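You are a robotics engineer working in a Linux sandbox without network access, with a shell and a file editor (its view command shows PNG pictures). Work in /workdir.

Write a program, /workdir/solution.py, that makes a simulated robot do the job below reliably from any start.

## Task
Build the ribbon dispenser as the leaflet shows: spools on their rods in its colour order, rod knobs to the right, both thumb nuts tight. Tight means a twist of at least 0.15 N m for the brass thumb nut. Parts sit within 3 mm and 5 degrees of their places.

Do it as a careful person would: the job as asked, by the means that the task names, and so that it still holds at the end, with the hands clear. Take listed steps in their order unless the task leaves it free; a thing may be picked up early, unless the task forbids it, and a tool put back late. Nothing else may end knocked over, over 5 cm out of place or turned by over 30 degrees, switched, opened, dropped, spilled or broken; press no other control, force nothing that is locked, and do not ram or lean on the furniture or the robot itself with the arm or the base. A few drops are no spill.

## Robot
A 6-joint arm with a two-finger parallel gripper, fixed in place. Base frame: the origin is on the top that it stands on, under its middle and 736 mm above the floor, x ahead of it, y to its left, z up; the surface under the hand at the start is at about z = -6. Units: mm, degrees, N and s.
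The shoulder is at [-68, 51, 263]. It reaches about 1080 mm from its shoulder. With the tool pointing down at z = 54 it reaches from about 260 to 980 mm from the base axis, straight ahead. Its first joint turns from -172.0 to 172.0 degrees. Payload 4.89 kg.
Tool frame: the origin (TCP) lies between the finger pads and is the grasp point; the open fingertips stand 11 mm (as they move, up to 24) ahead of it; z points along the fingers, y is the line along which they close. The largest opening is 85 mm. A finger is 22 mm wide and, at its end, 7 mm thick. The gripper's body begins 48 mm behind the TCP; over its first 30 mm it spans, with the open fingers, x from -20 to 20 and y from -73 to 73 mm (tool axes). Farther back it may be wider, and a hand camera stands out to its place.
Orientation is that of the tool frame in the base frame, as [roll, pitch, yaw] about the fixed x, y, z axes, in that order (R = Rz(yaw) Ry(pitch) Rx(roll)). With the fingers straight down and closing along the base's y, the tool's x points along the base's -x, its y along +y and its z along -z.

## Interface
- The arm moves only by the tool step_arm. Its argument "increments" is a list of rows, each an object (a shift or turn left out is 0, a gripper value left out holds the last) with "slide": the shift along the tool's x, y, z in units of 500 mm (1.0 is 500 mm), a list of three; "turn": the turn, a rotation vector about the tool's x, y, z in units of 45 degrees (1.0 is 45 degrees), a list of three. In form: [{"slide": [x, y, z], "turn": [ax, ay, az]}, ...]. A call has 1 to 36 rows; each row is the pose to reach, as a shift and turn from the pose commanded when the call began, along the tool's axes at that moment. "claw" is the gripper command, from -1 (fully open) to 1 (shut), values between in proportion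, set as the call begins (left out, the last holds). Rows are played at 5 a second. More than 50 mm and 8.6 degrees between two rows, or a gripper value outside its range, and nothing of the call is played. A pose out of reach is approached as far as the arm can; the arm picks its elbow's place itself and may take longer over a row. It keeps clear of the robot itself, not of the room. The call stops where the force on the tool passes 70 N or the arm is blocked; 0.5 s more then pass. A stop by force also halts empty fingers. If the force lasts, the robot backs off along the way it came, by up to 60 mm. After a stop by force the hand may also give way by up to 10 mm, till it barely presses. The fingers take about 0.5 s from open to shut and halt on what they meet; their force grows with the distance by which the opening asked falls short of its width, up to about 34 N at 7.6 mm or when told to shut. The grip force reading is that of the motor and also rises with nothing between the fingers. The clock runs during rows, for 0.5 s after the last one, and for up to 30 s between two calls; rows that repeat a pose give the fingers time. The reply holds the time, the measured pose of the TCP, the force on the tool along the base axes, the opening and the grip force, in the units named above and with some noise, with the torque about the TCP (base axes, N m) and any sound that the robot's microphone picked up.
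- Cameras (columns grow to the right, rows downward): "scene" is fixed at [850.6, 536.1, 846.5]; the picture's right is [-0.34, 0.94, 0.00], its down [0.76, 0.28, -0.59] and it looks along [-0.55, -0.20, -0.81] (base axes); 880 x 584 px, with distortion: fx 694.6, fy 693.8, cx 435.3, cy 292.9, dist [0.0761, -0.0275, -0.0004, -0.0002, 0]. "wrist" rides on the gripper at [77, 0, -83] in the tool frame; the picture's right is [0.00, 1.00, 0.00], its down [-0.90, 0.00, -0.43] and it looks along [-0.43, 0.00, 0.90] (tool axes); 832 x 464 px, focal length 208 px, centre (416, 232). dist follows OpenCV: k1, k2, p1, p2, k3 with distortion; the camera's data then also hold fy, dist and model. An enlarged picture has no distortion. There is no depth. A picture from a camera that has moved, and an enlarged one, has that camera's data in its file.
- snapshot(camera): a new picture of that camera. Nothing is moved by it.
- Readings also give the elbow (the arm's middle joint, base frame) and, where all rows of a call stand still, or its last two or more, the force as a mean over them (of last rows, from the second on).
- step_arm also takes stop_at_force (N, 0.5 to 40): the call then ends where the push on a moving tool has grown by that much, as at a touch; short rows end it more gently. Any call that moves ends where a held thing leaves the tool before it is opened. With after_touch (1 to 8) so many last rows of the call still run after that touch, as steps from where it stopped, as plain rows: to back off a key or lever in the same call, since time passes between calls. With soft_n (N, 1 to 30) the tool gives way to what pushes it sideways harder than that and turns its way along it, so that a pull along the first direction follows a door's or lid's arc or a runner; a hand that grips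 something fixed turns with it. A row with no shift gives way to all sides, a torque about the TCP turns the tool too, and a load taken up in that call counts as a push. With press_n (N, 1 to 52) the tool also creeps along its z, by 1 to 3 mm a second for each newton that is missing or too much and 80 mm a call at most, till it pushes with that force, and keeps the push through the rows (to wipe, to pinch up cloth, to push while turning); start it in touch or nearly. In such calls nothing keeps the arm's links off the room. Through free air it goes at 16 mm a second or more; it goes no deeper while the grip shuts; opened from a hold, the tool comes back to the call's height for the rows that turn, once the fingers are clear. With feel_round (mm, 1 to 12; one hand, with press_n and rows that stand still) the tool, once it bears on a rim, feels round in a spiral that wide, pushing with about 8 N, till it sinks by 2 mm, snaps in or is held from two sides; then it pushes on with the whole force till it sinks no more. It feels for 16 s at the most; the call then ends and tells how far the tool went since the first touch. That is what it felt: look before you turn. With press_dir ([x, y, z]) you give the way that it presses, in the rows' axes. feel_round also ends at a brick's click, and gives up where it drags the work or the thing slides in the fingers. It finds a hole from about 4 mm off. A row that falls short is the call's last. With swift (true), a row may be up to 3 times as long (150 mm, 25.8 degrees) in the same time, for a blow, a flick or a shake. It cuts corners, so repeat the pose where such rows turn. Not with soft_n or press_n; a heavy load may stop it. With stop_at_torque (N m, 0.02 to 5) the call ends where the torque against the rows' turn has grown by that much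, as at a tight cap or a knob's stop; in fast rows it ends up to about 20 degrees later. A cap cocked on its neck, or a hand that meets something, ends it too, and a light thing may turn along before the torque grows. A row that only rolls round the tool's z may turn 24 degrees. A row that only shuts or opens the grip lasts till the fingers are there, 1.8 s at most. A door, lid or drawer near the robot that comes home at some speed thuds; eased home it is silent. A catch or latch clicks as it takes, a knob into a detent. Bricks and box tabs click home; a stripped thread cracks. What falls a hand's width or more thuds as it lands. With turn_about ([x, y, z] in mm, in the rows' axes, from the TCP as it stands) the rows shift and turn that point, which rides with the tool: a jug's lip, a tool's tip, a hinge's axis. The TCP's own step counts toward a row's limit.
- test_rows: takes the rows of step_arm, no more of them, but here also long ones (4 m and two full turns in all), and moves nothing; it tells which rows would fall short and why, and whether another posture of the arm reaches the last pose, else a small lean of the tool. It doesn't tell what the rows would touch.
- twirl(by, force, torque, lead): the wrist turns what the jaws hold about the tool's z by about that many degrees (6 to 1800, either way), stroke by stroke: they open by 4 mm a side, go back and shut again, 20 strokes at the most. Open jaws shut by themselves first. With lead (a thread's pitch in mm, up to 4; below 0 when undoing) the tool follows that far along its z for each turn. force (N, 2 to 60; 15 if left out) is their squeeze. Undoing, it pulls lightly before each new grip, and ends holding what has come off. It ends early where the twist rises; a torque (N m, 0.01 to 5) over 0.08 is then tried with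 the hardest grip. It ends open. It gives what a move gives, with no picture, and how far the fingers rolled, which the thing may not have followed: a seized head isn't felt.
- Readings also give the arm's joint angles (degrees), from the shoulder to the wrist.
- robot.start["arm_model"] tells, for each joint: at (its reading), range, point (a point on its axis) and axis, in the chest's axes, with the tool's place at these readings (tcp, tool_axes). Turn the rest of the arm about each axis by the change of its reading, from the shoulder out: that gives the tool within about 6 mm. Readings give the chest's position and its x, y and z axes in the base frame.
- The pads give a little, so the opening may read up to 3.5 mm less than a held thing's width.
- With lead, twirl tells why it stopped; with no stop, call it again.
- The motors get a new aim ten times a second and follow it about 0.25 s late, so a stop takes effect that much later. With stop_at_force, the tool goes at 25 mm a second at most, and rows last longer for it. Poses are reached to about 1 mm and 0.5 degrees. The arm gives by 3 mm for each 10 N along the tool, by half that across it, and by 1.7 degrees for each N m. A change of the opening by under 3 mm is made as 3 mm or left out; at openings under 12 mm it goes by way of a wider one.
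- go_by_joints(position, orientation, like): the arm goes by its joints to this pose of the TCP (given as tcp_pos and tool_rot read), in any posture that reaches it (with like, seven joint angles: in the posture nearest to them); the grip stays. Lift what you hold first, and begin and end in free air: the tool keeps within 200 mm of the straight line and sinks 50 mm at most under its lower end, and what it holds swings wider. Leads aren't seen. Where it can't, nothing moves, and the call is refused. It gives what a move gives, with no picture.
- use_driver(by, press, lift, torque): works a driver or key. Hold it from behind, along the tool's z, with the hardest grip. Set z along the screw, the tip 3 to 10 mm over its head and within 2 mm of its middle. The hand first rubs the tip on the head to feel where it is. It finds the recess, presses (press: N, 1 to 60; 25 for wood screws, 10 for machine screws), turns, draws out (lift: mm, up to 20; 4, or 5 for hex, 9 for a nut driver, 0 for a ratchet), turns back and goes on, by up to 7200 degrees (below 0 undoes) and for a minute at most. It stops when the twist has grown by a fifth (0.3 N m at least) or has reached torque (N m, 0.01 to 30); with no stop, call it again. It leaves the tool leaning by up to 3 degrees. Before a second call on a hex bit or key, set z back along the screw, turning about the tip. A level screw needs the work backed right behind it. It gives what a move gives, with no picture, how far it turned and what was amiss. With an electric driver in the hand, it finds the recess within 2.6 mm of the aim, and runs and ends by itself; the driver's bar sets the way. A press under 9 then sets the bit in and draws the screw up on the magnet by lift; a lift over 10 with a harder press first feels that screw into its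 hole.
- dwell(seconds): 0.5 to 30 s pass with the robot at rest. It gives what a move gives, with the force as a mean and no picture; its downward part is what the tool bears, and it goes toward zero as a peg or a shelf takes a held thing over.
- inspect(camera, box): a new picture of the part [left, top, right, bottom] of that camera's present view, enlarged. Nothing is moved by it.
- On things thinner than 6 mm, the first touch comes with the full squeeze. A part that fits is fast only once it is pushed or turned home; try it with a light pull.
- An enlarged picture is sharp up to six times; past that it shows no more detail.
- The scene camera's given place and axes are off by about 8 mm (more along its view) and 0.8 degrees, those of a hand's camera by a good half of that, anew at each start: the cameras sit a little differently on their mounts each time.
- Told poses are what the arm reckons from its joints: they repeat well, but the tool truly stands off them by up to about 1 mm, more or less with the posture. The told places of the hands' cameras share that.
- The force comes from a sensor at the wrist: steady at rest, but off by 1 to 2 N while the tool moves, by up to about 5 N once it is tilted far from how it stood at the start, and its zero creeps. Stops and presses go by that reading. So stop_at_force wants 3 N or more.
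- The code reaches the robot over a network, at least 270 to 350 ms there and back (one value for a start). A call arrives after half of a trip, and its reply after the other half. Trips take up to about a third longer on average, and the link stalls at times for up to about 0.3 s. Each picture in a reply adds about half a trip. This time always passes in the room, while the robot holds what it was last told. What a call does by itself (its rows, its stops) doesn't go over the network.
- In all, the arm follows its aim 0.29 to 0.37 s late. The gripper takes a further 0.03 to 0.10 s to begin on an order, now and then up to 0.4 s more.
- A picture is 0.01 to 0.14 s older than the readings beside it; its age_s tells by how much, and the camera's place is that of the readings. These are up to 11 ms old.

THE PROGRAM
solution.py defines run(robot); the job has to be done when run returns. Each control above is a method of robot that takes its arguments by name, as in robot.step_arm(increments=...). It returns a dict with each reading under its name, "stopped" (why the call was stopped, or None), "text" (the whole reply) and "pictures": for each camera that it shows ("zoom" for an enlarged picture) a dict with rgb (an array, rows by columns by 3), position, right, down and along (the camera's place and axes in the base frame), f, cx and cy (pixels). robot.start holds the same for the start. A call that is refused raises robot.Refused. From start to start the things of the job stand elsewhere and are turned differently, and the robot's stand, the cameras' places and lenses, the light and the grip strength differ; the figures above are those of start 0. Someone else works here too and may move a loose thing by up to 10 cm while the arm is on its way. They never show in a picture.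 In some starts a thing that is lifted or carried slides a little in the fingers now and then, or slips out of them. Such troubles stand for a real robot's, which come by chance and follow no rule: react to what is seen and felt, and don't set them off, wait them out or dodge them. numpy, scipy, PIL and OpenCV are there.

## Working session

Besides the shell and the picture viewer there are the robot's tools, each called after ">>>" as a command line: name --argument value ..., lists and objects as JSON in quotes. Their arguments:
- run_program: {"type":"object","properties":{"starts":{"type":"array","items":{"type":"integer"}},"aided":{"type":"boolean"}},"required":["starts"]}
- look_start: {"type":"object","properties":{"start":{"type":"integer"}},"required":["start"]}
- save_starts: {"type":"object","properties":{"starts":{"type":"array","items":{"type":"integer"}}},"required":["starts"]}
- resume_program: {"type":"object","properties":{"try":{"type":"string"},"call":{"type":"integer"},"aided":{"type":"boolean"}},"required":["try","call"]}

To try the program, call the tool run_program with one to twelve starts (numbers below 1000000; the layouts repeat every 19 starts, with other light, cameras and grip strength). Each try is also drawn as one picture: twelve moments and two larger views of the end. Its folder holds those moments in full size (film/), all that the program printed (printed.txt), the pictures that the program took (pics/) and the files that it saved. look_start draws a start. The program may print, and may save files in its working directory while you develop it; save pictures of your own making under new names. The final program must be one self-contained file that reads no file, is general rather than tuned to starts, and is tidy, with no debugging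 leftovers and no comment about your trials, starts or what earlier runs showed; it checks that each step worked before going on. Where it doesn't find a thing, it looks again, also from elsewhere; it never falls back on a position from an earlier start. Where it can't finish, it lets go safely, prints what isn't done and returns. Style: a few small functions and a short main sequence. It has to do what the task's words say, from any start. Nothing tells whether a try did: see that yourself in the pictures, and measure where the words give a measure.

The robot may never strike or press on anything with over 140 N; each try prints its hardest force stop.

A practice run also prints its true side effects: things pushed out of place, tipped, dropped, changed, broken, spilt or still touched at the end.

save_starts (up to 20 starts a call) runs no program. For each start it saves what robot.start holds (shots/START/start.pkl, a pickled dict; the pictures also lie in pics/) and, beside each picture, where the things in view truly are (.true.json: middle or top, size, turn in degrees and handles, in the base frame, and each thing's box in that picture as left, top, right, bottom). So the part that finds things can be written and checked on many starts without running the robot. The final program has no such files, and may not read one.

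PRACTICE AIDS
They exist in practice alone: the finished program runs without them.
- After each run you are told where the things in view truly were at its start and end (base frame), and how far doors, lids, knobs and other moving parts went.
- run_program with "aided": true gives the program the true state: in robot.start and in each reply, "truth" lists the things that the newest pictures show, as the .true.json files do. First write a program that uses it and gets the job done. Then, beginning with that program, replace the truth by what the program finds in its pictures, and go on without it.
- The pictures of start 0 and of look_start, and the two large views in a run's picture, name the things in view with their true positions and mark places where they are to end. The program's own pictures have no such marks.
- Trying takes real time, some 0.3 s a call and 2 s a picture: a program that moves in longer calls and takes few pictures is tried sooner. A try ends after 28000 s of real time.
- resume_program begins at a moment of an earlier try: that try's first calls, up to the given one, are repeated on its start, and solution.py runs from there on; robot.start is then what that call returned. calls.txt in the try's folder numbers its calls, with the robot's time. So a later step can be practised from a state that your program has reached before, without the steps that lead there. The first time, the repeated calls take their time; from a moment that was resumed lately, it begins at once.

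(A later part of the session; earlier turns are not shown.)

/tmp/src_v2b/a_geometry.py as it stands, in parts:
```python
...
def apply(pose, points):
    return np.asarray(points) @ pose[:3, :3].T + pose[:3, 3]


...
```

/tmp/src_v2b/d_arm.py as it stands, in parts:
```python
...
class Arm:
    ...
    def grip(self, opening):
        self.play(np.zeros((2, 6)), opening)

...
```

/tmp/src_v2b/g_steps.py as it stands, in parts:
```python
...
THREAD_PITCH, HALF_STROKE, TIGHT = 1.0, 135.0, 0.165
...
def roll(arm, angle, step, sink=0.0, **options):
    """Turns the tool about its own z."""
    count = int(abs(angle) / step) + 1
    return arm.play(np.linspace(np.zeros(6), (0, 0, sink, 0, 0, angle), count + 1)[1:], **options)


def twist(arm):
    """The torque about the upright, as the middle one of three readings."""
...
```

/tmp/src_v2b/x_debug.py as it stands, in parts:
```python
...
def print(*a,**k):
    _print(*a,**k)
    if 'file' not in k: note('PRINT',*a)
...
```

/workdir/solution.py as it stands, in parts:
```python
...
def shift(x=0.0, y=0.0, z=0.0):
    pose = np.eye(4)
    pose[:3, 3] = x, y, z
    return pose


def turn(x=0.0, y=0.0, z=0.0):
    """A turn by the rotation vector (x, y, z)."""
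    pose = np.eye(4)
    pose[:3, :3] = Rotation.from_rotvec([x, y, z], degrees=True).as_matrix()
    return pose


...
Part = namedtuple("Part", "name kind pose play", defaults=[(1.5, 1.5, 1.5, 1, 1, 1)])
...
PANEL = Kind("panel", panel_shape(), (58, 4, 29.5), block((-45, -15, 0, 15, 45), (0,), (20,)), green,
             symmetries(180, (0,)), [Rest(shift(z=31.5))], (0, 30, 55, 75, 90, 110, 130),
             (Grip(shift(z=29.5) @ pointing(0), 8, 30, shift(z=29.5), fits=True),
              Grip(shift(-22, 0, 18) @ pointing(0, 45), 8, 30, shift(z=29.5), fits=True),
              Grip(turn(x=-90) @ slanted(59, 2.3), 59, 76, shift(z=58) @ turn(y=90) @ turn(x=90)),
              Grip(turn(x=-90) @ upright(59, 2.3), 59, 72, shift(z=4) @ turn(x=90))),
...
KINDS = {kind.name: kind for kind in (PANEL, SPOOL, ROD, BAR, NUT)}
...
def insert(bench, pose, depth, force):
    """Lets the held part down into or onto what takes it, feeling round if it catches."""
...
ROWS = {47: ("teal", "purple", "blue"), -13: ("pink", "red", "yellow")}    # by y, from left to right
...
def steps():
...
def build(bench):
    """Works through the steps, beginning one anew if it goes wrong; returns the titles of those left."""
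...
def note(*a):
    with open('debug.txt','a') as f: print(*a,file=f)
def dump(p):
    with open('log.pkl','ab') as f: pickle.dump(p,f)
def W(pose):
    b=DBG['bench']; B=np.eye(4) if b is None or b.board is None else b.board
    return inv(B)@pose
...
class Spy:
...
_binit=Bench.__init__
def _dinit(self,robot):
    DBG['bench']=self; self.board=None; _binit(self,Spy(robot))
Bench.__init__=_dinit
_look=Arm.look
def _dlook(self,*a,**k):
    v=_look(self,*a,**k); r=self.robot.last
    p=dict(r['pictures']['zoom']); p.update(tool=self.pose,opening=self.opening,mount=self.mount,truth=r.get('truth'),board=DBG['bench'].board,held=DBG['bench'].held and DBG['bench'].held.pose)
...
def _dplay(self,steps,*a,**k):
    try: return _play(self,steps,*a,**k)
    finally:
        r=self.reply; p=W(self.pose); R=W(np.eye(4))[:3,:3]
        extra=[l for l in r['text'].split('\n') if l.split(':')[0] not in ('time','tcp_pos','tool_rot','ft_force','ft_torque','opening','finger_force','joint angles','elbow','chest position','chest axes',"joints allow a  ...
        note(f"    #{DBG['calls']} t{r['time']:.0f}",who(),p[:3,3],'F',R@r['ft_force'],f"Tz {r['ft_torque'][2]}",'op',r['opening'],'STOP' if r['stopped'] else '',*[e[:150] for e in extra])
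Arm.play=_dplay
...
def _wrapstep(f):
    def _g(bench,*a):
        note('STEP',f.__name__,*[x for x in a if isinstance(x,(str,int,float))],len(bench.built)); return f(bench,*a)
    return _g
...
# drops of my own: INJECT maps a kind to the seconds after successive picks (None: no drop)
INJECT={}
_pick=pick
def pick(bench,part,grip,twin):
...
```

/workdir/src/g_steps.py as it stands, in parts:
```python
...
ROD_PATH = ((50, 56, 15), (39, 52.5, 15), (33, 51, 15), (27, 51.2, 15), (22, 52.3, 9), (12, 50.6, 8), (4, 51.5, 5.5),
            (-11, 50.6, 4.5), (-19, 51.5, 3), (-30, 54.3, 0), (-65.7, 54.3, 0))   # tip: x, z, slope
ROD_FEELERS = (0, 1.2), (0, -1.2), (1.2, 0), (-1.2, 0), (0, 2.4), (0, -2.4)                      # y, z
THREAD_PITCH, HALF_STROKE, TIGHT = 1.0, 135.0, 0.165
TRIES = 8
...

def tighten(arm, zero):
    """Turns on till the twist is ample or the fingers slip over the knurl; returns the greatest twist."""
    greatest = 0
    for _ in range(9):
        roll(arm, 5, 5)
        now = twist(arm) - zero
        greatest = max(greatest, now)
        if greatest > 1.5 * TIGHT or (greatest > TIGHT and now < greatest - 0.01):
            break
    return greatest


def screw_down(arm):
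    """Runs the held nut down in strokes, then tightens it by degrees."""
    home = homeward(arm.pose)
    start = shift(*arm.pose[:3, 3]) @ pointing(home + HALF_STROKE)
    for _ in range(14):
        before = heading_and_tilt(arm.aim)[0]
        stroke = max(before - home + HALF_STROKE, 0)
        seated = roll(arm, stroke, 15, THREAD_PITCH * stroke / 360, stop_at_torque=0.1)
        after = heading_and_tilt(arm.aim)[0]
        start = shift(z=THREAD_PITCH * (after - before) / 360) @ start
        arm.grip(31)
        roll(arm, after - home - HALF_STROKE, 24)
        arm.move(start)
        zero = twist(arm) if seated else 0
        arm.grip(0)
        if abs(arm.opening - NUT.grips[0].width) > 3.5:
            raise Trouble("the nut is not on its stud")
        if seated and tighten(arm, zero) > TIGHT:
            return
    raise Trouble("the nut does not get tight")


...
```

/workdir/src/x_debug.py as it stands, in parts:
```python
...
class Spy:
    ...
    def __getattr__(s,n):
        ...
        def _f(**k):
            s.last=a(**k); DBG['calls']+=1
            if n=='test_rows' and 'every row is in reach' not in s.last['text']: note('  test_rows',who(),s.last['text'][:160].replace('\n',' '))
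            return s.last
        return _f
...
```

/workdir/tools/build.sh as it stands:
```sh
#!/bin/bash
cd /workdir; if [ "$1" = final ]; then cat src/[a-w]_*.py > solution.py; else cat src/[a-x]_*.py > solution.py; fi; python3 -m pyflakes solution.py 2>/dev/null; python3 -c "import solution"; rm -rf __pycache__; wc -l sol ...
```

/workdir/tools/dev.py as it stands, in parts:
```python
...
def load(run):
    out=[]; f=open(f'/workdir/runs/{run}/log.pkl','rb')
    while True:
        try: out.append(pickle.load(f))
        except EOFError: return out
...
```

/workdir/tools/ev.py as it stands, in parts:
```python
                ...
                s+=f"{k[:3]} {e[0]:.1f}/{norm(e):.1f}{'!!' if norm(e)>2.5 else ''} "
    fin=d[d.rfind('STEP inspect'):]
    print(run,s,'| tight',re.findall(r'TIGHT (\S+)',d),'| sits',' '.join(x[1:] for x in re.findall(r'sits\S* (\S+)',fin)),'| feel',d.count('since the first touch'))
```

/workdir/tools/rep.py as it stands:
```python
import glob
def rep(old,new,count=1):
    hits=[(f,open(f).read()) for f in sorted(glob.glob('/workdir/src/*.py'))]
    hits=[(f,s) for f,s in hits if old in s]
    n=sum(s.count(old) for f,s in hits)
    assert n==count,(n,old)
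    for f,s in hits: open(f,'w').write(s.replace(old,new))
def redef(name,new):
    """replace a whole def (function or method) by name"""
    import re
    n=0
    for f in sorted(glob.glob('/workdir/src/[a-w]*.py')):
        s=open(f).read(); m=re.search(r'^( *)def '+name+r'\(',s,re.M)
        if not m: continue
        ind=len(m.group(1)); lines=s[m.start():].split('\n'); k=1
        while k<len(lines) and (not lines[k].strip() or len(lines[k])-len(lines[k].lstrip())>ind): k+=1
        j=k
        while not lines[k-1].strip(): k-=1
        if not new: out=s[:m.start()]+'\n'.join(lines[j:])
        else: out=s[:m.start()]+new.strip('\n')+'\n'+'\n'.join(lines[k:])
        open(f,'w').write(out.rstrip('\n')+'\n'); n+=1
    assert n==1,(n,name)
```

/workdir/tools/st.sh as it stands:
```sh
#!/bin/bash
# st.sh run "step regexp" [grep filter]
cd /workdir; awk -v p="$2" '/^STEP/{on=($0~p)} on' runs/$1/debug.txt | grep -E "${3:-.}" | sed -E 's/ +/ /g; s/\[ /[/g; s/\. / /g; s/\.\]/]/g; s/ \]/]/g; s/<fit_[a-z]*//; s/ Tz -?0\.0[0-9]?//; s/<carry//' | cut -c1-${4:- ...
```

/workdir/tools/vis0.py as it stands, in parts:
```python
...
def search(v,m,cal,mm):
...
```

View /workdir/runs/024_start7/film.png

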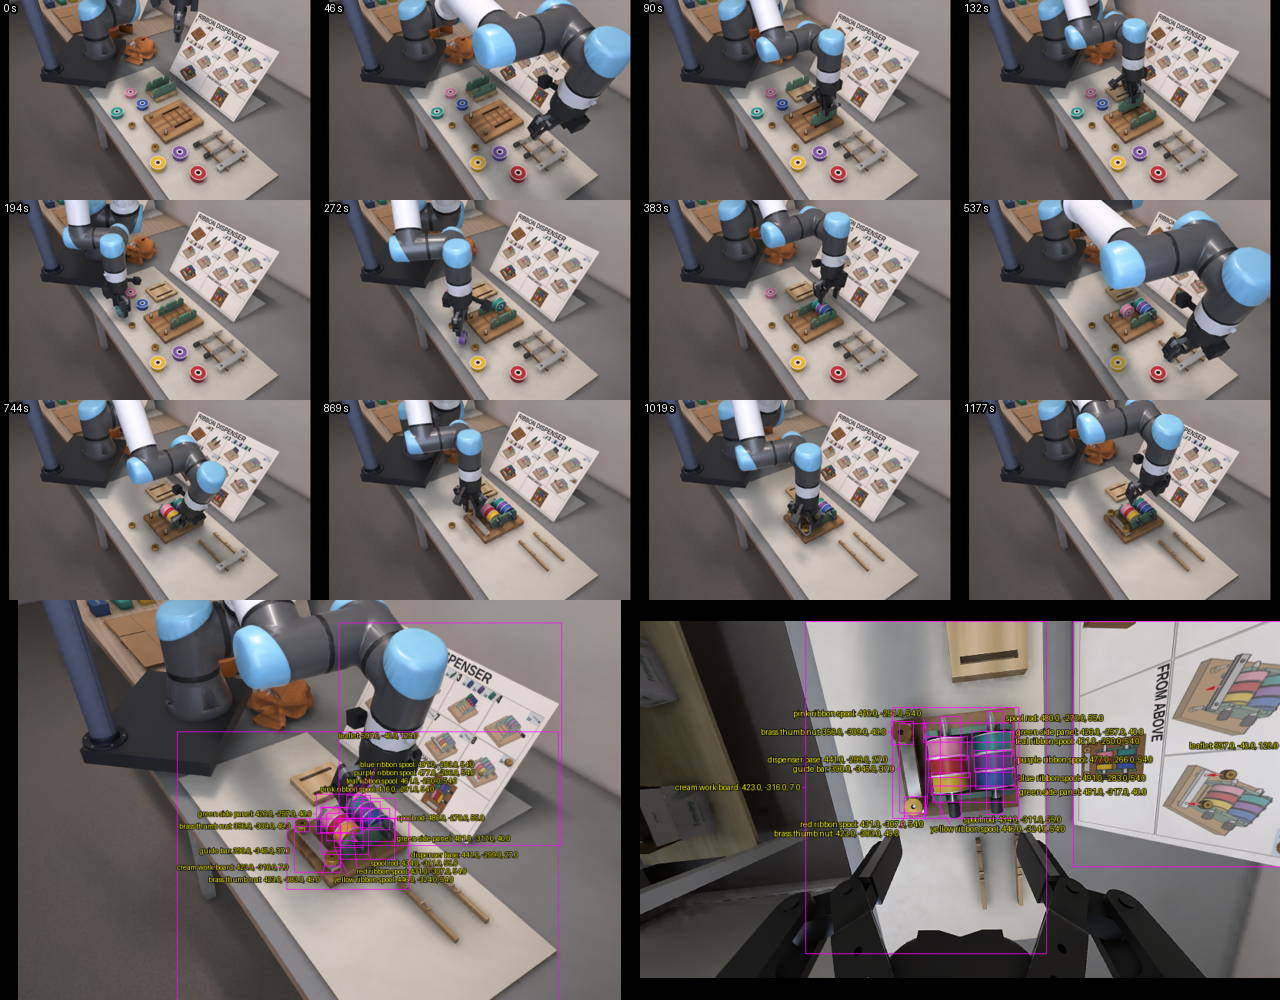

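```bash
cd /workdir && python3 - <<'E'
exec(open('/workdir/tools/dev.py').read())
P=[p for p in load('024_start7') if 'rgb' in p]
print([t for t in P[-1]['truth'] if 'nut' in t['name']][0])
E
for r in 024_start7 024_start12; do awk '/^STEP/{on=($0~"fit_nut")} on' runs/$r/debug.txt | grep -E "twist|roll|TIGHT|STEP" | sed -E 's/.*(roll<screw_down).*Tz (\S+) op (\S+) ?(STOP)?.*/\nR\2\4/; s/.*roll<tighten.*Tz (\S+).*/ | /; s/.*twist.*Tz (\S+).*/\1/; s/0\././g' | tr '\n' ' ' | sed 's/STEP/\nSTEP/g'; echo; done;  tools/st.sh 024_start12 "fit_rod" "FIT|exactly|lower|STOP|STEP|\[6[0-9]\.?[0-9]? " 150
```

```text
{'name': 'brass thumb nut', 'centre': [423.0, -383.0, 49.0], 'size': [26.0, 25.0, 15.0], 'yaw': -147.0, 'tilt': 0, 'foot_top_z': [41.0, 56.0]}

STEP fit_nut 11  R.05  R.01  R.04  R.02  R.04  R.02  R.04  R.0  R.03  R.01  R.04  R.01  R.03  R.02  R.06  R.01  R-.21STOP  R.02 .01 .01 .01  |  .16 .14 .11  |  .17 .14 .18  |  .29 .27 .2   TIGHT .26 zero .01 42.8 
STEP fit_nut 12  R.05  R.02  R.04  R.0  R.05  R.01  R.03  R.0  R.03  R.01  R.03  R.01  R.03  R.02  R.07  R.01  R-.06STOP  R.0 .0 .0 .01  |  .02 .04 .07  |  .13 -.03 .04  |  .07 .03 .05  |  -.01 .04 .01  |  -.05 -.12 -.15  |  -.04 -.1 -.13  |  .16 .12 .1  |  .2 .14 .13  |  .27 .17 .17   TIGHT .17 zero .0 43.1 

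STEP fit_nut 11  R.03  R.0  R.02  R.0  R.02  R.0  R.03  R-.01  R.02  R.01  R.04  R.0  R.0  R.01  R.05  R.01  R-.03STOP  R.01 .0 .0 .0  |  .0 .04 -.04  |  .06 -.03 .01  |  -.02 .02 -.04  |  -.01 -.1 -.09  |  -.02 -.04 -.04  |  .1 .1 .06  |  .13 .09 .07  |  .2 .13 .14  |  .22 .15 .14   TIGHT .15 zero .0 33.2  R-.01STOP  R-.01 -.02 -.02 -.02  |  .12 .07 .08  |  .22 .19 .17  |  .18 .12 .15   TIGHT .21 zero -.02 33.3 
STEP fit_nut 12  R-.01  R.01  R.04  R.0  R.02  R.0  R.01  R-.02  R.02  R.0  R.01  R.0  R.02  R.0  R.06  R-.02  R-.12STOP  R.0 .0 -.01 .0  |  .05 .04 .02  |  .08 .08 .04  |  .1 .08 .06  |  .18 .15 .12  |  .2 .2 .18  |  .16 .12 .1   TIGHT .20 zero .0 32.7 
STEP fit_rod 47 5
 FIT v53 hover_over<pick 0.82 [143.8 51.9 17] d [-0.2 3.4 0 0 0 3.1] -true spool rod [0.4 0.3 -0.6] tilt 90
 FIT v54 hover_over<pick 0.80 [143.9 51.6 17] d [-0.3 -0.1 0 0 0 0] -true spool rod [0.5 -0 -0.6] tilt 90
 #202 t445 move_exactly<pick [144.1 -12.7 31] F [-0.5 0.4 0.3] op 32.4 
 FIT v55 pick<pick 0.79 [143.9 52 16.9] d [0.4 -0.2 -0.1 0 -0.2 -0.4] -true spool rod [0.4 0.4 -0.7] tilt 90
 FIT v56 look_at_held 0.75 [123.3 46.9 75.8] d [-0 0.1 -0 -0 -0 0] -true spool rod [-1.6 0.3 2.2] tilt 108
 FIT v56 look_at_held 0.86 [125.1 46.8 73] d [-1 -0.1 1 -0 -1.7 -0] -true spool rod [0.2 0.1 -0.6] tilt 108
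 FIT v57 look_at_base 0.80 [-0.2 0.6 24.9] d [-0.7 0.8 -0.1 0 0 0] -true dispenser [-0.2 0.2 -0.7] tilt 0
 #219 t479 feed<thread [64.5 47.7 69.2] F [1.1 0.9 0] op 16.4 
 #220 t481 move_exactly [68.1 47.5 69.2] F [1.2 1.1 -0.1] op 16.4 
 #221 t483 lower [68.4 47.6 66.5] F [0.8 1 1.8] op 16.4 STOP
 #222 t484 grip<release [68.4 47.6 66.4] F [0.8 1 1.2] op 24.4 
 FIT v58 sits<confirm 0.79 [3.9 47.2 52.9] d [0.8 0.4 0 0 0.1 -0.3] -true spool rod [0 -0.5 -0.7] tilt 90
STEP fit_rod -13 9
 FIT v87 hover_over<pick 0.85 [198.7 52.2 17] d [-0.1 3.6 0 0 0 3.3] -true spool rod [0 -0.1 -0.6] tilt 90
 FIT v88 hover_over<pick 0.75 [198.8 52.1 17] d [-0.1 -0.1 0 0 0 -0] -true spool rod [0.1 -0.2 -0.6] tilt 90
 #345 t734 move_exactly<pick [198.6 -12.3 31] F [0.1 0.4 0.4] op 32.4 
 FIT v89 pick<pick 0.83 [199.5 52.5 17] d [0.4 -0.8 0 0 -0.2 -0.9] -true spool rod [-0.6 0.2 -0.6] tilt 90
 FIT v90 look_at_held 0.89 [123.7 -12.8 74.7] d [0 -0.4 0 -0 0 0] -true spool rod [-0.3 -0.1 0.1] tilt 105
 FIT v90 look_at_held 0.94 [124 -12.8 74.4] d [-0.7 -0.4 0.7 -0 0.5 0] -true spool rod [-0 -0.1 -0.2] tilt 105
 FIT v91 look_at_base 0.93 [0 0.6 24.9] d [-0.3 0.1 -0.1 0 0 0] -true dispenser [0 0.1 -0.7] tilt 0
 #363 t770 move_exactly [69.4 -13.1 68.5] F [1.1 0.9 0.1] op 16.4 
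 #364 t771 lower [69.5 -12.9 67.2] F [1 0.7 1.9] op 16.4 STOP
 FIT v92 sits<confirm 0.85 [4.4 -13.3 52.9] d [0.7 0.9 -0 0 0.2 -0.2] -true spool rod [-0.1 -0.2 -0.7] tilt 90
```

```bash
cd /workdir && grep -l twirl runs/*/calls.txt; grep -h -i -E "rolled|twirl" runs/*/printed.txt runs/*/debug.txt | cut -c1-330 | head -12; cat > /tmp/t8.py <<'E'
exec(open('/workdir/tools/dev.py').read())
for run in sys.argv[1:]:
  P=[p for p in load(run) if 'rgb' in p]; last=None
  for n,p in enumerate(P):
    tr=p['truth']; b=[t for t in tr if 'dispenser' in t['name']]
    r=[tuple(apply(inv(P[-1]['board']),t['centre']).round(1)[:2].tolist()) for t in tr if (t['name']=='spool rod' or 'purple' in t['name'] or 'red' in t['name']) and t['centre'][2]-P[-1]['board'][2,3]>45]
    if b and r and r!=last and n>55 and n%2==0: print(n,r,apply(inv(P[-1]['board']),b[0]['centre']).round(1)[:2]); last=r
E
python3 /tmp/t8.py 024_start12; grep -n STEP -A3 runs/024_start12/debug.txt | grep -oE "STEP.*|v[0-9]+" | tr '\n' ' '
```

```text
runs/013_start1/calls.txt
fingers rolled: 720.0
 at [ 49.56 -70.43  72.7 ] err [-0.56  0.17 -1.6 ] [  -1.41    0.63 -179.89] F [ 1.11 -0.48  0.2 ] T [0.09 0.19 0.02] op 38.5 0.2 False t 589.7 ['mean force: [1.28, 0.11, 0.22]', 'stops so far: 1, the hardest at 100 N', 'fingers rolled: 720.0', 'strokes: 5']
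fingers rolled: 970.0
 at [ 48.11 -71.06  72.9 ] err [-2.01 -0.46 -1.4 ] [  0.14  -0.82 110.2 ] F [ 1.03 -0.69  1.  ] T [0.08 0.12 0.01] op 38.5 0.0 False t 653.1 ['mean force: [1.06, 0.08, 0.79]', 'stops so far: 1, the hardest at 100 N', 'fingers rolled: 970.0', 'strokes: 6']
['stopped', 'text', 'time', 'tcp_pos', 'tool_rot', 'ft_force', 'mean force', 'ft_torque', 'opening', 'finger_force', 'joint angles', 'elbow', 'chest position', 'chest axes', 'stops so far', 'fingers rolled', 'strokes', 'truth', 'pictures']
56 [(124.9, 46.7), (-2.5, 47.3)] [-0.   0.5]
58 [(3.9, 47.7), (-1.1, 47.2)] [-0.   0.5]
68 [(3.9, 47.7), (-0.3, 47.9)] [-0.   0.5]
74 [(3.9, 47.7), (3.1, -104.4), (-0.3, 47.9)] [-0.   0.5]
76 [(3.9, 47.7), (-2.0, -13.6), (-0.3, 47.9)] [-0.   0.5]
90 [(3.9, 47.7), (124.0, -12.7), (-2.0, -13.6), (-0.3, 47.9)] [-0.   0.5]
92 [(4.6, 47.0), (4.4, -13.1), (0.2, -13.0), (-0.3, 47.9)] [-0.   0.5]
104 [(5.3, 47.7), (4.4, -13.1), (-0.5, -12.2), (-0.3, 47.9)] [-0.   0.5]
110 [(6.7, 47.6), (5.8, -13.2), (0.2, -13.0), (-0.3, 47.9)] [-0.7 -0.2]
STEP get_bearings 0 STEP fit_panel 40.5 0 v8 STEP fit_panel -40.5 1 v14 STEP fit_spool teal 47 2 v20 STEP fit_spool purple 47 3 v30 STEP fit_spool purple 47 3 v32 STEP fit_spool blue 47 4 v43 STEP fit_rod 47 5 v52 STEP fit_spool pink -13 6 v59 STEP fit_spool red -13 7 v68 STEP fit_spool yellow -13 8 v77 STEP fit_rod -13 9 v86 STEP fit_bar 10 v93 STEP fit_nut 11 v99 STEP fit_nut 12 v105 STEP inspect_work 13 v111 v112 
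```

```bash
cd /workdir && python3 - <<'E'
import sys; sys.path.insert(0,'tools')
from rep import *
rep('''        note('STEP',f.__name__,*[x for x in a if isinstance(x,(str,int,float))],len(bench.built)); return f(bench,*a)''',
'''        note('STEP',f.__name__,*[x for x in a if isinstance(x,(str,int,float))],len(bench.built),'call',DBG['calls'])
        pk=lambda L:[(p.name,p.kind.name,p.pose,p.play) for p in L]
        dump(dict(state=DBG['calls'],board=bench.board,base=bench.base,mount=bench.arm.mount,loose=pk(bench.loose),built=pk(bench.built),racks=bench.racks,lost=bench.lost))
        return f(bench,*a)''')
rep('''    DBG['bench']=self; self.board=None; _binit(self,Spy(robot))
''','''    DBG['bench']=self; self.board=None; _binit(self,Spy(robot))
    if RESUME:
        s=pickle.loads(RESUME); up=lambda L:[Part(n,KINDS[k],p,pl) for n,k,p,pl in L]
        self.board,self.base,self.arm.mount,self.loose,self.built,self.racks,self.lost=s['board'],s['base'],s['mount'],up(s['loose']),up(s['built']),s['racks'],s['lost']; DBG['calls']=s['state']
''')
rep('''        note(f"    #{DBG['calls']} t''','''        if WATCH: extra+=[str(W(shift(*t['centre']))[:3,3])+(f"y{t['yaw']:.0f}t{t['tilt']}" if 'base' in t['name'] else '') for t in r.get('truth') or [] if any(w in t['name'] for w in WATCH)]
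        note(f"    #{DBG['calls']} t''')
rep("INJECT={}\n","INJECT={}; RESUME=None; WATCH=(); UPTO=13\n_steps=steps\ndef steps(): return list(_steps())[:UPTO]\n")
E
cat > tools/prep.py <<'E'
# prep.py [RUN CALL] ['python line' ...]: debug build, optionally with the bench's state at a step of an earlier run
import os,sys,pickle
os.system('/workdir/tools/build.sh'); a=sys.argv[1:]; out=open('/workdir/solution.py','a')
if a and '=' not in a[0]:
    f=open(f'/workdir/runs/{a[0]}/log.pkl','rb')
    while (p:=pickle.load(f)).get('state')!=int(a[1]): pass
    print('RESUME=',pickle.dumps(p),file=out); a=a[2:]
for l in a: print(l,file=out)
E
python3 - <<'E'
exec(open('/workdir/tools/dev.py').read())
P=[p for p in load('024_start12') if 'rgb' in p]; B=P[-1]['board']
built=[('panel','panel',shift(x,17,37.5)@turn(z=90),None) for x in (40.5,-40.5)]
for y,cs in ROWS.items():
    built+=[(c,'spool',shift(x,y,51.5)@turn(y=90),None) for c,x in zip(cs,(-23.5,0,23.5))]+[('rod','rod',shift(5,y,53)@turn(z=180),None)]
built+=[('bar','bar',shift(0,-70,34.5),None)]
pickle.dump(dict(state=1,board=B,base=B,mount=P[-1]['mount'],loose=[],built=built,racks=[(B@shift(-145,60)@turn(z=90),PANEL.rack)],lost={}),open('/workdir/runs/024_start12/log.pkl','ab'))
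E
grep -B3 -A2 "STEP fit_nut 11" runs/024_start12/debug.txt | cut -c1-100; sed -n 385,392p runs/024_start12/calls.txt | cut -c1-100; python3 tools/prep.py 024_start12 1 "WATCH=('rod','dispenser','purple')"
```

```text
    #385 t811 grip<release [  0.7 -70.   55.2] F [-0.4 -0.3  0.8] Tz 0.01 op 28.0 
    #386 t814 release<fit_bar [  0.1 -70.  115.3] F [-0.6  0.2  0.2] Tz -0.03 op 28.0 
  FIT v98 sits<confirm 0.87 [  0.5 -70.4  34.7] d [-0.3  0.   0.1  0.   0.3 -0.7] -true guide bar [-
STEP fit_nut 11
    #389 t818 travel<look_down [  25.2 -173.7  241.8] F [0.3 0.8 0.7] Tz 0.01 op 85.2 
  SURVEY v99 nut[ -61 -145] nut[  59 -172]
385 811.1 s step_arm
386 813.7 s step_arm
387 814.0 s inspect
388 814.6 s test_rows
389 817.6 s step_arm
390 817.9 s inspect
391 820.8 s test_rows
392 827.3 s step_arm
1449 solution.py
```

>>> resume_program --try "024_start12" --call 387 --aided true

```text
start 12: the program crashed; ended at 814 s after 0 calls; force stops 0; side effects: none; picture: runs/025_start12/film.png
truly, at the start (base frame, mm): green side panel middle [103.0, 353.0, 29.0], turned 47.0 degrees; green side panel middle [140.0, 393.0, 29.0], turned 47.0 degrees; spool rod middle [342.0, 600.0, 15.0], turned -133.0 degrees; spool rod middle [379.0, 641.0, 15.0], turned -133.0 degrees; pink ribbon spool middle [171.0, 250.0, 9.0], turned 47.0 degrees; red ribbon spool middle [500.0, 574.0, 9.0], turned -142.0 degrees; yellow ribbon spool middle [491.0, 451.0, 9.0], turned 47.0 degrees; teal ribbon spool middle [296.0, 170.0, 7.0], turned -37.0 degrees; purple ribbon spool middle [422.0, 526.0, 9.0], turned 128.0 degrees; blue ribbon spool middle [228.0, 319.0, 9.0], turned 47.0 degrees; guide bar middle [414.0, 685.0, 14.0], turned 137.0 degrees; brass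 thumb nut middle [347.0, 316.0, 5.0], turned -69.0 degrees; brass thumb nut middle [448.0, 386.0, 5.0], turned -146.0 degrees; cream work board middle [301.0, 443.0, 3.0], turned 47.0 degrees; dispenser base middle [282.0, 460.0, 23.0], turned 47.0 degrees
truly, at the end (base frame, mm): green side panel middle [242.0, 441.0, 35.0], turned 47.0 degrees; green side panel middle [297.0, 501.0, 35.0], turned 47.0 degrees; spool rod middle [251.0, 495.0, 51.0], turned -43.0 degrees; spool rod middle [295.0, 454.0, 51.0], turned -43.0 degrees; pink ribbon spool middle [277.0, 434.0, 49.0], turned 137.0 degrees; red ribbon spool middle [292.0, 451.0, 49.0], turned -43.0 degrees; yellow ribbon spool middle [307.0, 467.0, 49.0], turned 137.0 degrees; teal ribbon spool middle [232.0, 476.0, 49.0], turned -43.0 degrees; purple ribbon spool middle [247.0, 492.0, 49.0], turned -43.0 degrees; blue ribbon spool middle [262.0, 508.0, 49.0], turned 137.0 degrees; guide bar middle [334.0, 413.0, 32.0], turned 47.0 degrees; brass thumb nut middle [347.0, 316.0, 5.0], turned -69.0 degrees; brass thumb nut middle [448.0, 386.0, 5.0], turned -146.0 degrees; dispenser base middle [282.0, 460.0, 23.0], turned 47.0 degrees; cream work board middle [301.0, 443.0, 3.0], turned 47.0 degrees; leaflet middle [72.0, 635.0, 124.0], turned 42.0 degrees
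Traceback (most recent call last):
  File "solution.py", line 1329, in run
    bench = Bench(robot)
  File "solution.py", line 1364, in _dinit
    DBG['bench']=self; self.board=None; _binit(self,Spy(robot))
                                        ~~~~~~^^^^^^^^^^^^^^^^^
  File "solution.py", line 743, in __init__
    self.arm = Arm(robot)
               ~~~^^^^^^^
  File "solution.py", line 645, in __init__
    self.lens = View(robot.start["pictures"]["wrist"])
                     ~~~~~~~~~~~~~~~~~~~~~~~^^^^^^^^^
KeyError: 'wrist'
```

```bash
cd /workdir && python3 - <<'E'
import sys; sys.path.insert(0,'tools')
from rep import *
rep("s.last=a(**k); DBG['calls']+=1\n","s.last=a(**k); DBG['calls']+=1\n            if n=='step_arm': DBG['move']=DBG['calls']\n")
rep("'call',DBG['calls'])","'call',DBG.get('move'))")
rep("state=DBG['calls'],","state=DBG.get('move'),")
E
python3 tools/prep.py 024_start12 1 "WATCH=('rod','dispenser','purple')"
```

```text
1450 solution.py
```

>>> resume_program --try "024_start12" --call 386 --aided true

```text
start 12: the program crashed; ended at 814 s after 0 calls; force stops 0; side effects: none; picture: runs/026_start12/film.png
truly, at the start (base frame, mm): green side panel middle [103.0, 353.0, 29.0], turned 47.0 degrees; green side panel middle [140.0, 393.0, 29.0], turned 47.0 degrees; spool rod middle [342.0, 600.0, 15.0], turned -133.0 degrees; spool rod middle [379.0, 641.0, 15.0], turned -133.0 degrees; pink ribbon spool middle [171.0, 250.0, 9.0], turned 47.0 degrees; red ribbon spool middle [500.0, 574.0, 9.0], turned -142.0 degrees; yellow ribbon spool middle [491.0, 451.0, 9.0], turned 47.0 degrees; teal ribbon spool middle [296.0, 170.0, 7.0], turned -37.0 degrees; purple ribbon spool middle [422.0, 526.0, 9.0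], turned 128.0 degrees; blue ribbon spool middle [228.0, 319.0, 9.0], turned 47.0 degrees; guide bar middle [414.0, 685.0, 14.0], turned 137.0 degrees; brass thumb nut middle [347.0, 316.0, 5.0], turned -69.0 degrees; brass thumb nut middle [448.0, 386.0, 5.0], turned -146.0 degrees; cream work board middle [301.0, 443.0, 3.0], turned 47.0 degrees; dispenser base middle [282.0, 460.0, 23.0], turned 47.0 degrees
truly, at the end (base frame, mm): green side panel middle [242.0, 441.0, 35.0], turned 47.0 degrees; green side panel middle [297.0, 501.0, 35.0], turned 47.0 degrees; spool rod middle [251.0, 495.0, 51.0], turned -43.0 degrees; spool rod middle [295.0, 454.0, 51.0], turned -43.0 degrees; pink ribbon spool middle [277.0, 434.0, 49.0], turned 137.0 degrees; red ribbon spool middle [292.0, 451.0, 49.0], turned -43.0 degrees; yellow ribbon spool middle [307.0, 467.0, 49.0], turned 137.0 degrees; teal ribbon spool middle [232.0, 476.0, 49.0], turned -43.0 degrees; purple ribbon spool middle [247.0, 492.0, 49.0], turned -43.0 degrees; blue ribbon spool middle [262.0, 508.0, 49.0], turned 137.0 degrees; guide bar middle [334.0, 413.0, 32.0], turned 47.0 degrees; brass thumb nut middle [347.0, 316.0, 5.0], turned -69.0 degrees; brass thumb nut middle [448.0, 386.0, 5.0], turned -146.0 degrees; dispenser base middle [282.0, 460.0, 23.0], turned 47.0 degrees; cream work board middle [301.0, 443.0, 3.0], turned 47.0 degrees; leaflet middle [72.0, 635.0, 124.0], turned 42.0 degrees
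Traceback (most recent call last):
  File "solution.py", line 1329, in run
    bench = Bench(robot)
  File "solution.py", line 1365, in _dinit
    DBG['bench']=self; self.board=None; _binit(self,Spy(robot))
                                        ~~~~~~^^^^^^^^^^^^^^^^^
  File "solution.py", line 743, in __init__
    self.arm = Arm(robot)
               ~~~^^^^^^^
  File "solution.py", line 645, in __init__
    self.lens = View(robot.start["pictures"]["wrist"])
                     ~~~~~~~~~~~~~~~~~~~~~~~^^^^^^^^^
KeyError: 'wrist'
```

```bash
cd /workdir && python3 - <<'E'
import sys; sys.path.insert(0,'tools')
from rep import *
rep("    DBG['bench']=self; self.board=None;","    if RESUME: robot.start['pictures']=robot.snapshot(camera='wrist')['pictures']\n    DBG['bench']=self; self.board=None;")
rep("DBG['calls']=s['state']","DBG['calls']=s['state']+1")
E
python3 tools/prep.py 024_start12 1 "WATCH=('rod','dispenser','purple')"
```

```text
1451 solution.py
```

>>> resume_program --try "024_start12" --call 386 --aided true

```text
start 12: the program ran to its end; ended at 1253 s after 234 calls; force stops 0; side effects: none; picture: runs/027_start12/film.png
truly, at the start (base frame, mm): green side panel middle [103.0, 353.0, 29.0], turned 47.0 degrees; green side panel middle [140.0, 393.0, 29.0], turned 47.0 degrees; spool rod middle [342.0, 600.0, 15.0], turned -133.0 degrees; spool rod middle [379.0, 641.0, 15.0], turned -133.0 degrees; pink ribbon spool middle [171.0, 250.0, 9.0], turned 47.0 degrees; red ribbon spool middle [500.0, 574.0, 9.0], turned -142.0 degrees; yellow ribbon spool middle [491.0, 451.0, 9.0], turned 47.0 degrees; teal ribbon spool middle [296.0, 170.0, 7.0], turned -37.0 degrees; purple ribbon spool middle [422.0, 526.0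, 9.0], turned 128.0 degrees; blue ribbon spool middle [228.0, 319.0, 9.0], turned 47.0 degrees; guide bar middle [414.0, 685.0, 14.0], turned 137.0 degrees; brass thumb nut middle [347.0, 316.0, 5.0], turned -69.0 degrees; brass thumb nut middle [448.0, 386.0, 5.0], turned -146.0 degrees; cream work board middle [301.0, 443.0, 3.0], turned 47.0 degrees; dispenser base middle [282.0, 460.0, 23.0], turned 47.0 degrees
truly, at the end (base frame, mm): green side panel middle [241.0, 442.0, 35.0], turned 47.0 degrees; green side panel middle [297.0, 501.0, 35.0], turned 47.0 degrees; spool rod middle [251.0, 496.0, 51.0], turned -44.0 degrees; spool rod middle [295.0, 455.0, 51.0], turned -44.0 degrees; pink ribbon spool middle [276.0, 435.0, 49.0], turned 136.0 degrees; red ribbon spool middle [291.0, 451.0, 49.0], turned -44.0 degrees; yellow ribbon spool middle [306.0, 467.0, 49.0], turned 136.0 degrees; teal ribbon spool middle [232.0, 477.0, 49.0], turned -44.0 degrees; purple ribbon spool middle [247.0, 493.0, 49.0], turned -44.0 degrees; blue ribbon spool middle [263.0, 509.0, 49.0], turned 136.0 degrees; guide bar middle [333.0, 412.0, 32.0], turned 46.0 degrees; brass thumb nut middle [298.0, 375.0, 44.0], turned -82.0 degrees; brass thumb nut middle [366.0, 448.0, 44.0], turned -167.0 degrees; dispenser base middle [281.0, 460.0, 23.0], turned 47.0 degrees; cream work board middle [300.0, 443.0, 3.0], turned 47.0 degrees; leaflet middle [72.0, 635.0, 124.0], turned 42.0 degrees
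The dispenser is built.
```

```bash
cd /workdir && tools/st.sh 027_start12 "fit_nut" "#|TIGHT" 200 | python3 -c "
import sys,re
last=None
for l in sys.stdin:
    k=re.search(r'op \S+ (STOP)?(.*)',l); k=k.group(2).strip() if k else l
    if k!=last: print(l.rstrip()[:170])
    last=k
" | head -70
```

```text
 #4 t818 travel<look_down [-99.3 -35.6 240.8] F [0.5 0.5 0.8] op 85.2 [4.6 47 53.6] [4.4 -13.1 53.6] [-0.3 47.9 51.6] [-0 0.5 25.6]y47t0
 #19 t848 insert [-50.3 -69.3 75.1] F [-0.4 -0.4 0.8] op 26.4 STOP the tool went since the first touch: [-1.4, 0.1, -5.1] stopped in row 2: it sank and bears again, or is
 #20 t855 roll<screw_down [-50.3 -69.7 73.9] F [-0.1 -0.5 0.5] op 26.0 [4.6 47 53.6] [4.4 -13.1 53.6] [-0.3 47.9 51.6] [-0 0.5 25.6]y47t0
 #35 t894 roll<screw_down [-50.3 -69.9 71.7] F [-1.8 -3 1.5] op 25.2 [5.3 47.7 53.6] [4.4 -13.1 53.6] [-0.3 47.9 51.6] [-0 0.5 25.6]y47t0
 #40 t908 roll<screw_down [-50 -69.9 71.7] F [0.4 -0.3 1] op 26.4 [4.7 48.4 53.6] [4.4 -13.1 53.6] [-0.3 47.9 51.6] [-0 0.5 25.6]y47t0
 #59 t960 grip<screw_down [-50.6 -69 68.9] F [-0.6 -1.5 0.6] op 26.4 [4.7 48.4 53.6] [3.7 -12.4 53.6] [-0.3 47.9 51.6] [-0 0.5 25.6]y47t0
 #60 t961 roll<screw_down [-50.6 -69 68.9] F [0.4 -0.3 0.9] op 26.0 STOP stopped in row 3: the torque grew by the amount asked; the commanded pose is now the measured one
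 #61 t962 grip<screw_down [-50.6 -69 68.9] F [0.1 -0.5 1.1] op 31.2 [4.7 48.4 53.6] [3.7 -12.4 53.6] [-0.3 47.9 51.6] [-0 0.5 25.6]y47t0
 #103 t1014 twist<tighten [-50.5 -68.8 68.7] F [-0.3 -0.4 0.4] Tz 0.14 op 25.6 [4.7 48.4 53.6] [3.7 -12.4 53.6] [0.4 48.6 51.6] [-0 0.5 25.6]y47t0
 TIGHT 0.16 zero 0.0 32.5
 #104 t1015 roll<screw_down [-50.4 -68.8 68.6] F [-0.6 -0.1 0.3] op 25.6 STOP stopped in row 2: the torque grew by the amount asked; the commanded pose is now the measure
 #105 t1017 grip<screw_down [-50.4 -68.7 68.6] F [0.3 -0.5 0.5] op 30.8 [4.7 48.4 53.6] [3.7 -12.4 53.6] [0.4 48.6 51.6] [-0 0.5 25.6]y47t0
 #111 t1025 grip<screw_down [-50.7 -68.8 69.5] F [-2.1 -1.9 0.6] op 25.6 [4.7 48.4 53.6] [3.7 -12.4 53.6] [0.4 48.6 51.6] [-0.7 1.2 25.6]y47t0
 TIGHT 0.21 zero -0.02 32.9
 #124 t1042 grip<release [-50.6 -69 69.4] F [-0 -0.7 0.4] op 32.0 [4.7 48.4 53.6] [3.7 -12.4 53.6] [0.4 48.6 51.6] [-0.7 1.2 25.6]y47t0
 #146 t1090 roll<screw_down [48.9 -69.2 74.3] F [0.3 -5.7 -2] op 25.2 [4.7 48.4 53.6] [3.7 -12.4 53.6] [-0.3 49.3 51.6] [-0.7 1.2 25.6]y47t0
 #183 t1192 roll<screw_down [48.8 -69.3 68.9] F [0.3 -0.7 0.8] op 31.2 [4.7 48.4 53.6] [5.2 -12.4 53.6] [0.4 48.6 51.6] [-0.7 1.2 25.6]y47t0
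 #186 t1196 roll<screw_down [48.6 -69.4 68.9] F [-1.2 -0.7 1.8] Tz -0.1 op 25.2 STOP stopped in row 2: the torque grew by the amount asked; the commanded pose is now the 
 #187 t1198 grip<screw_down [48.6 -69.4 68.9] F [0 -0.8 0.8] op 31.2 [4.7 48.4 53.6] [5.2 -12.4 53.6] [0.4 48.6 51.6] [-0.7 1.2 25.6]y47t0
 #193 t1206 grip<screw_down [48.5 -69.4 68.9] F [-0.6 -0.8 0.9] op 25.6 [5.3 47.7 53.6] [5.2 -12.4 53.6] [0.4 48.6 51.6] [-0.7 1.2 25.6]y47t0
 TIGHT 0.17 zero -0.01 32.9
 #218 t1237 grip<release [48.6 -69 68.7] F [-0.2 -0.6 1.1] op 32.0 [5.3 47.7 53.6] [5.2 -12.4 53.6] [0.4 48.6 51.6] [-0.7 1.2 25.6]y47t0
```

```bash
cd /workdir && for r in 024_start7 024_start12 027_start12; do grep -E "<tighten|TIGHT" runs/$r/debug.txt | sed -E 's/.*roll<tighten.*Tz (\S+).*/| \1/; s/.*twist.*Tz (\S+).*/\1/; s/0\././g' | tr '\n' ' ' | sed -E 's/zero \S+ \S+/\n/g'; done
```

```text
| .28 .16 .14 .11 | .43 .17 .14 .18 | .56 .29 .27 .2   TIGHT .26 
 | .15 .02 .04 .07 | .18 .13 -.03 .04 | .29 .07 .03 .05 | .19 -.01 .04 .01 | .08 -.05 -.12 -.15 | .09 -.04 -.1 -.13 | .31 .16 .12 .1 | .39 .2 .14 .13 | .47 .27 .17 .17   TIGHT .17 
 | .09 .0 .04 -.04 | .15 .06 -.03 .01 | .13 -.02 .02 -.04 | .05 -.01 -.1 -.09 | .04 -.02 -.04 -.04 | .23 .1 .1 .06 | .26 .13 .09 .07 | .36 .2 .13 .14 | .39 .22 .15 .14   TIGHT .15 
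 | .21 .12 .07 .08 | .41 .22 .19 .17 | .34 .18 .12 .15   TIGHT .21 
 | .16 .05 .04 .02 | .23 .08 .08 .04 | .25 .1 .08 .06 | .33 .18 .15 .12 | .42 .2 .2 .18 | .3 .16 .12 .1   TIGHT .20 
 | .09 .04 -.02 .01 | .14 .02 -.05 .0 | .11 .03 -.06 -.01 | .04 -.05 -.04 -.06 | .12 .05 .02 -.02 | .23 .12 .07 .06 | .31 .17 .12 .1 | .37 .19 .13 .11 | .45 .2 .16 .14   TIGHT .16 
 | .24 .11 .11 .09 | .4 .19 .22 .18 | .33 .22 .13 .12   TIGHT .21 
 | .11 -.02 -.01 -.01 | .24 .11 .07 .07 | .31 .13 .11 .11 | .35 .17 .15 .15 | .36 .18 .16 .12 | .3 .13 .12 .11   TIGHT .17 
 
```

```bash
cd /workdir && grep -h -o "heard: [a-z]*" runs/0[12]*/debug.txt | sort | uniq -c; python3 - <<'E'
import sys; sys.path.insert(0,'tools')
from rep import *
redef('twist','')
redef('tighten','''
def tighten(arm, zero):
    """Turns on by degrees till the twist is twice what counts as tight; returns the greatest twist."""
    twists = [0.0]
    while len(twists) < 18 and twists[-1] < 2 * TIGHT:
        roll(arm, 3, 5)
        twists.append(arm.reply["ft_torque"][2] - zero)
    return max(twists)
''')
rep("""        zero = twist(arm) if seated else 0
        arm.grip(0)
""","""        zero = arm.reply["ft_torque"][2]
        arm.grip(0 if seated else 23.5)
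""")
rep("tighten(arm, zero) > TIGHT:","tighten(arm, zero) > 1.5 * TIGHT:")
rep("1.0, 135.0, 0.165","1.0, 135.0, 0.15")
rep('"""Runs the held nut down in strokes, then tightens it by degrees."""','"""Runs the held nut down in strokes with a light grip, then tightens it with a firm one."""')
rep("(-65.7, 54.3, 0)","(-66.1, 54.3, 0)")
E
tools/build.sh
```

```text
      4 heard: thud
1439 solution.py
```

>>> run_program --starts '[8,16]' --aided true

```text
start 8: the program ran to its end; ended at 1161 s after 556 calls; force stops 0; side effects: none; picture: runs/028_start8/film.png
truly, at the start (base frame, mm): green side panel middle [347.0, 197.0, 29.0], turned 1.0 degrees; green side panel middle [402.0, 198.0, 29.0], turned 1.0 degrees; spool rod middle [692.0, 194.0, 14.0], turned -179.0 degrees; spool rod middle [747.0, 196.0, 14.0], turned -179.0 degrees; pink ribbon spool middle [320.0, 76.0, 8.0], turned 1.0 degrees; red ribbon spool middle [785.0, 70.0, 8.0], turned 1.0 degrees; yellow ribbon spool middle [687.0, -17.0, 8.0], turned 1.0 degrees; teal ribbon spool middle [413.0, -44.0, 8.0], turned 161.0 degrees; purple ribbon spool middle [690.0, 68.0, 8.0], turned 1.0 degrees; blue ribbon spool middle [399.0, 40.0, 8.0], turned 62.0 degrees; guide bar middle [802.0, 201.0, 14.0], turned 91.0 degrees; brass thumb nut middle [493.0, -11.0, 5.0], turned -99.0 degrees; brass thumb nut middle [586.0, -9.0, 5.0], turned 1.0 degrees
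truly, at the end (base frame, mm): green side panel middle [508.0, 158.0, 35.0], turned 1.0 degrees; green side panel middle [588.0, 159.0, 35.0], turned 1.0 degrees; spool rod middle [553.0, 189.0, 50.0], turned -89.0 degrees; spool rod middle [553.0, 129.0, 50.0], turned -89.0 degrees; pink ribbon spool middle [526.0, 128.0, 49.0], turned 91.0 degrees; red ribbon spool middle [548.0, 129.0, 49.0], turned 91.0 degrees; yellow ribbon spool middle [570.0, 129.0, 49.0], turned 91.0 degrees; teal ribbon spool middle [526.0, 189.0, 49.0], turned -89.0 degrees; purple ribbon spool middle [548.0, 189.0, 49.0], turned -89.0 degrees; blue ribbon spool middle [571.0, 189.0, 49.0], turned 91.0 degrees; guide bar middle [548.0, 71.0, 32.0], turned -179.0 degrees; brass thumb nut middle [599.0, 72.0, 44.0], turned -109.0 degrees; brass thumb nut middle [499.0, 70.0, 44.0], turned -14.0 degrees; dispenser base middle [548.0, 141.0, 22.0], turned 1.0 degrees; cream work board middle [549.0, 116.0, 2.0], turned 1.0 degrees; leaflet middle [659.0, 408.0, 124.0], turned 2.0 degrees
red spool: the part is not in the fingers.
The dispenser is built.

start 16: the program ran to its end; ended at 1131 s after 542 calls; force stops 0; side effects: none; picture: runs/028_start16/film.png
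truly, at the start (base frame, mm): green side panel middle [352.0, 179.0, 36.0], turned -1.0 degrees; green side panel middle [407.0, 178.0, 36.0], turned -1.0 degrees; spool rod middle [696.0, 163.0, 21.0], turned 179.0 degrees; spool rod middle [751.0, 162.0, 21.0], turned 179.0 degrees; pink ribbon spool middle [319.0, 60.0, 15.0], turned -1.0 degrees; red ribbon spool middle [784.0, 35.0, 15.0], turned -1.0 degrees; yellow ribbon spool middle [644.0, -61.0, 15.0], turned 25.0 degrees; teal ribbon spool middle [415.0, -84.0, 14.0], turned 92.0 degrees; purple ribbon spool middle [689.0, 37.0, 15.0], turned -1.0 degrees; blue ribbon spool middle [416.0, 26.0, 15.0], turned -157.0 degrees; guide bar middle [807.0, 165.0, 21.0], turned 89.0 degrees; brass thumb nut middle [535.0, -32.0, 12.0], turned 159.0 degrees; brass thumb nut middle [583.0, -35.0, 12.0], turned -1.0 degrees; dispenser base middle [551.0, 115.0, 29.0], turned -1.0 degrees; cream work board middle [550.0, 90.0, 9.0], turned -1.0 degrees; leaflet middle [572.0, 403.0, 131.0], turned 1.0 degrees
truly, at the end (base frame, mm): green side panel middle [510.0, 134.0, 42.0], turned -2.0 degrees; green side panel middle [591.0, 131.0, 42.0], turned -2.0 degrees; spool rod middle [558.0, 163.0, 57.0], turned -92.0 degrees; spool rod middle [555.0, 103.0, 57.0], turned -92.0 degrees; pink ribbon spool middle [527.0, 104.0, 56.0], turned 88.0 degrees; red ribbon spool middle [549.0, 103.0, 56.0], turned 88.0 degrees; yellow ribbon spool middle [571.0, 102.0, 56.0], turned 88.0 degrees; teal ribbon spool middle [531.0, 164.0, 56.0], turned -92.0 degrees; purple ribbon spool middle [553.0, 163.0, 56.0], turned -92.0 degrees; blue ribbon spool middle [576.0, 162.0, 56.0], turned -92.0 degrees; guide bar middle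 [549.0, 45.0, 39.0], turned 178.0 degrees; brass thumb nut middle [498.0, 47.0, 51.0], turned 141.0 degrees; brass thumb nut middle [598.0, 44.0, 51.0], turned -20.0 degrees; dispenser base middle [550.0, 115.0, 29.0], turned -2.0 degrees; cream work board middle [550.0, 90.0, 9.0], turned -1.0 degrees; leaflet middle [572.0, 403.0, 131.0], turned 1.0 degrees
The dispenser is built.
```

```bash
cd /workdir && python3 - <<'E'
s=open('tools/ev.py').read()
s=s[:s.index("    fin=d[")]+'''    fin=d[d.rfind('STEP inspect'):]
    X=lambda t:[float(x.split()[0]) for x in re.findall(r'sits\\S* \\S+ \\[[^\\]]*\\] d \\[([^\\]]*)',t)]
    Z=lambda t:[float(x.split()[2]) for x in re.findall(r'sits\\S* \\S+ \\[[^\\]]*\\] d \\[([^\\]]*)',t)]
    first=[-X(t)[-1] for t in d.split('STEP ') if t.startswith('fit_rod') and X(t)]
    own=f"rods {first}->{[-X(fin)[i] for i in (5,9)]} spools {[Z(fin)[i] for i in (2,4,6,8)]}" if len(X(fin))>12 else ''
    print(run,s,own,'| tight',*re.findall(r'TIGHT (\\S+)',d),'| min sits',min(re.findall(r'sits\\S* (\\S+)',d)),'| feel',d.count('since the first touch'),*re.findall('heard: (\\w+)',d))
'''
open('tools/ev.py','w').write(s.replace("'heard: (","r'heard: ("))
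E
python3 tools/ev.py runs/028_*; for r in 028_start8 028_start16; do grep -E "<tighten|TIGHT|roll<screw.*STOP" runs/$r/debug.txt | sed -E 's/.*roll<tighten.*Tz (\S+).*/\1/; s/.*screw.*Tz (\S+).*/S\1/; s/0\././g' | tr '\n' ' ' | sed -E 's/zero \S+ (\S+)/\1\n/g'; done; grep STEP runs/028_start8/debug.txt | tr '\n' ';';  tools/st.sh 028_start8 "red 7" . 150 | grep -B6 -A5 PRINT;  tools/st.sh 028_start8 "red" . 150 | grep -B6 -A5 PRINT
```

```text
028_start16 pan -0.1/0.8 pan -0.1/0.7 rod 1.3/1.8 rod 0.4/1.3 pin 0.9/1.6 red -0.6/1.2 yel -2.1/2.2 tea 2.8/3.1!! pur 1.3/1.8 blu 0.8/1.3 bar 1.4/1.5 nut 0.4/0.7 nut 0.4/1.0  rods [0.1, -0.5]->[1.1, 0.2] spools [2.9, 0.8, 1.2, -1.4] | tight 0.32 0.35 | min sits 0.45 | feel 1
028_start8 pan 0.8/1.2 pan -0.2/0.6 rod 0.8/1.2 rod -0.2/0.9 pin 1.3/1.4 red -0.2/1.1 yel -1.7/1.9 tea 2.3/2.8!! pur 0.8/1.4 blu 0.3/0.8 bar -1.2/1.3 nut -0.2/0.6 nut -0.2/0.6  rods [0.5, -0.5]->[0.4, -0.4] spools [2.3, 0.1, 1.2, -1.6] | tight 0.33 0.32 | min sits 0.42 | feel 2
S-.25 .32   TIGHT .33 38.8
 S-.2 .19 .14 .08 .03 .0 .2 .26 .3   TIGHT .32 38.4
 S-.22 .13 .11 .1 .01 .09 .23 .32   TIGHT .32 26.7
 S-.19 .22 .37   TIGHT .35 27.0
 STEP get_bearings 0 call None;STEP fit_panel 40.5 0 call 22;STEP fit_panel -40.5 1 call 41;STEP fit_spool teal 47 2 call 60;STEP fit_spool purple 47 3 call 96;STEP fit_spool blue 47 4 call 138;STEP fit_rod 47 5 call 179;STEP fit_spool pink -13 6 call 211;STEP fit_spool red -13 7 call 248;STEP fit_spool red -13 7 call 261;STEP fit_spool yellow -13 8 call 307;STEP fit_rod -13 9 call 343;STEP fit_bar 10 call 373;STEP fit_nut 11 call 397;STEP fit_nut 12 call 462;STEP inspect_work 13 call 537; PICK red grip 1 [240.2 -78.2 25.5] [133 32.9 30.7 0]
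 #255 t524 travel<hover_over [239.5 -78.6 81.5] F [-1.8 0 0.2] Tz -0.11 op 67.9 
 FIT v65 hover_over<pick 1.00 [235.1 -74 11.4] d [0.5 -0.9 0.1 -0.3 0 -0] -true red ribbon [-0.4 0.2 1.1] tilt 0
 #257 t526 pick<pick [239.3 -79 76.2] F [-1.7 0.4 0.4] op 67.9 
 #258 t530 move_exactly<pick [239.7 -78.3 25.8] F [-1.6 0.1 -0.2] op 67.9 
 #259 t532 grip<pick [239.7 -78.3 25.8] F [-1.5 -0.1 -0.1] op 0.0 
PRINT red spool: the part is not in the fingers.
 #260 t534 grip<release [239.7 -78.3 25.8] F [-1.3 0.1 -0.2] op 8.0 
 #261 t536 release<let_go [269.7 -108.6 67.8] F [-1.7 -0.2 -0.1] Tz -0.14 op 8.0 
STEP fit_spool red -13 7 call 261
 #263 t540 travel<look_down [327.1 -83.3 241] F [-0.7 -0.2 -0.4] op 84.7 
 SURVEY v66 bar[256 57] yellow[136 -158] rod[200 53] red[293 -154]
```

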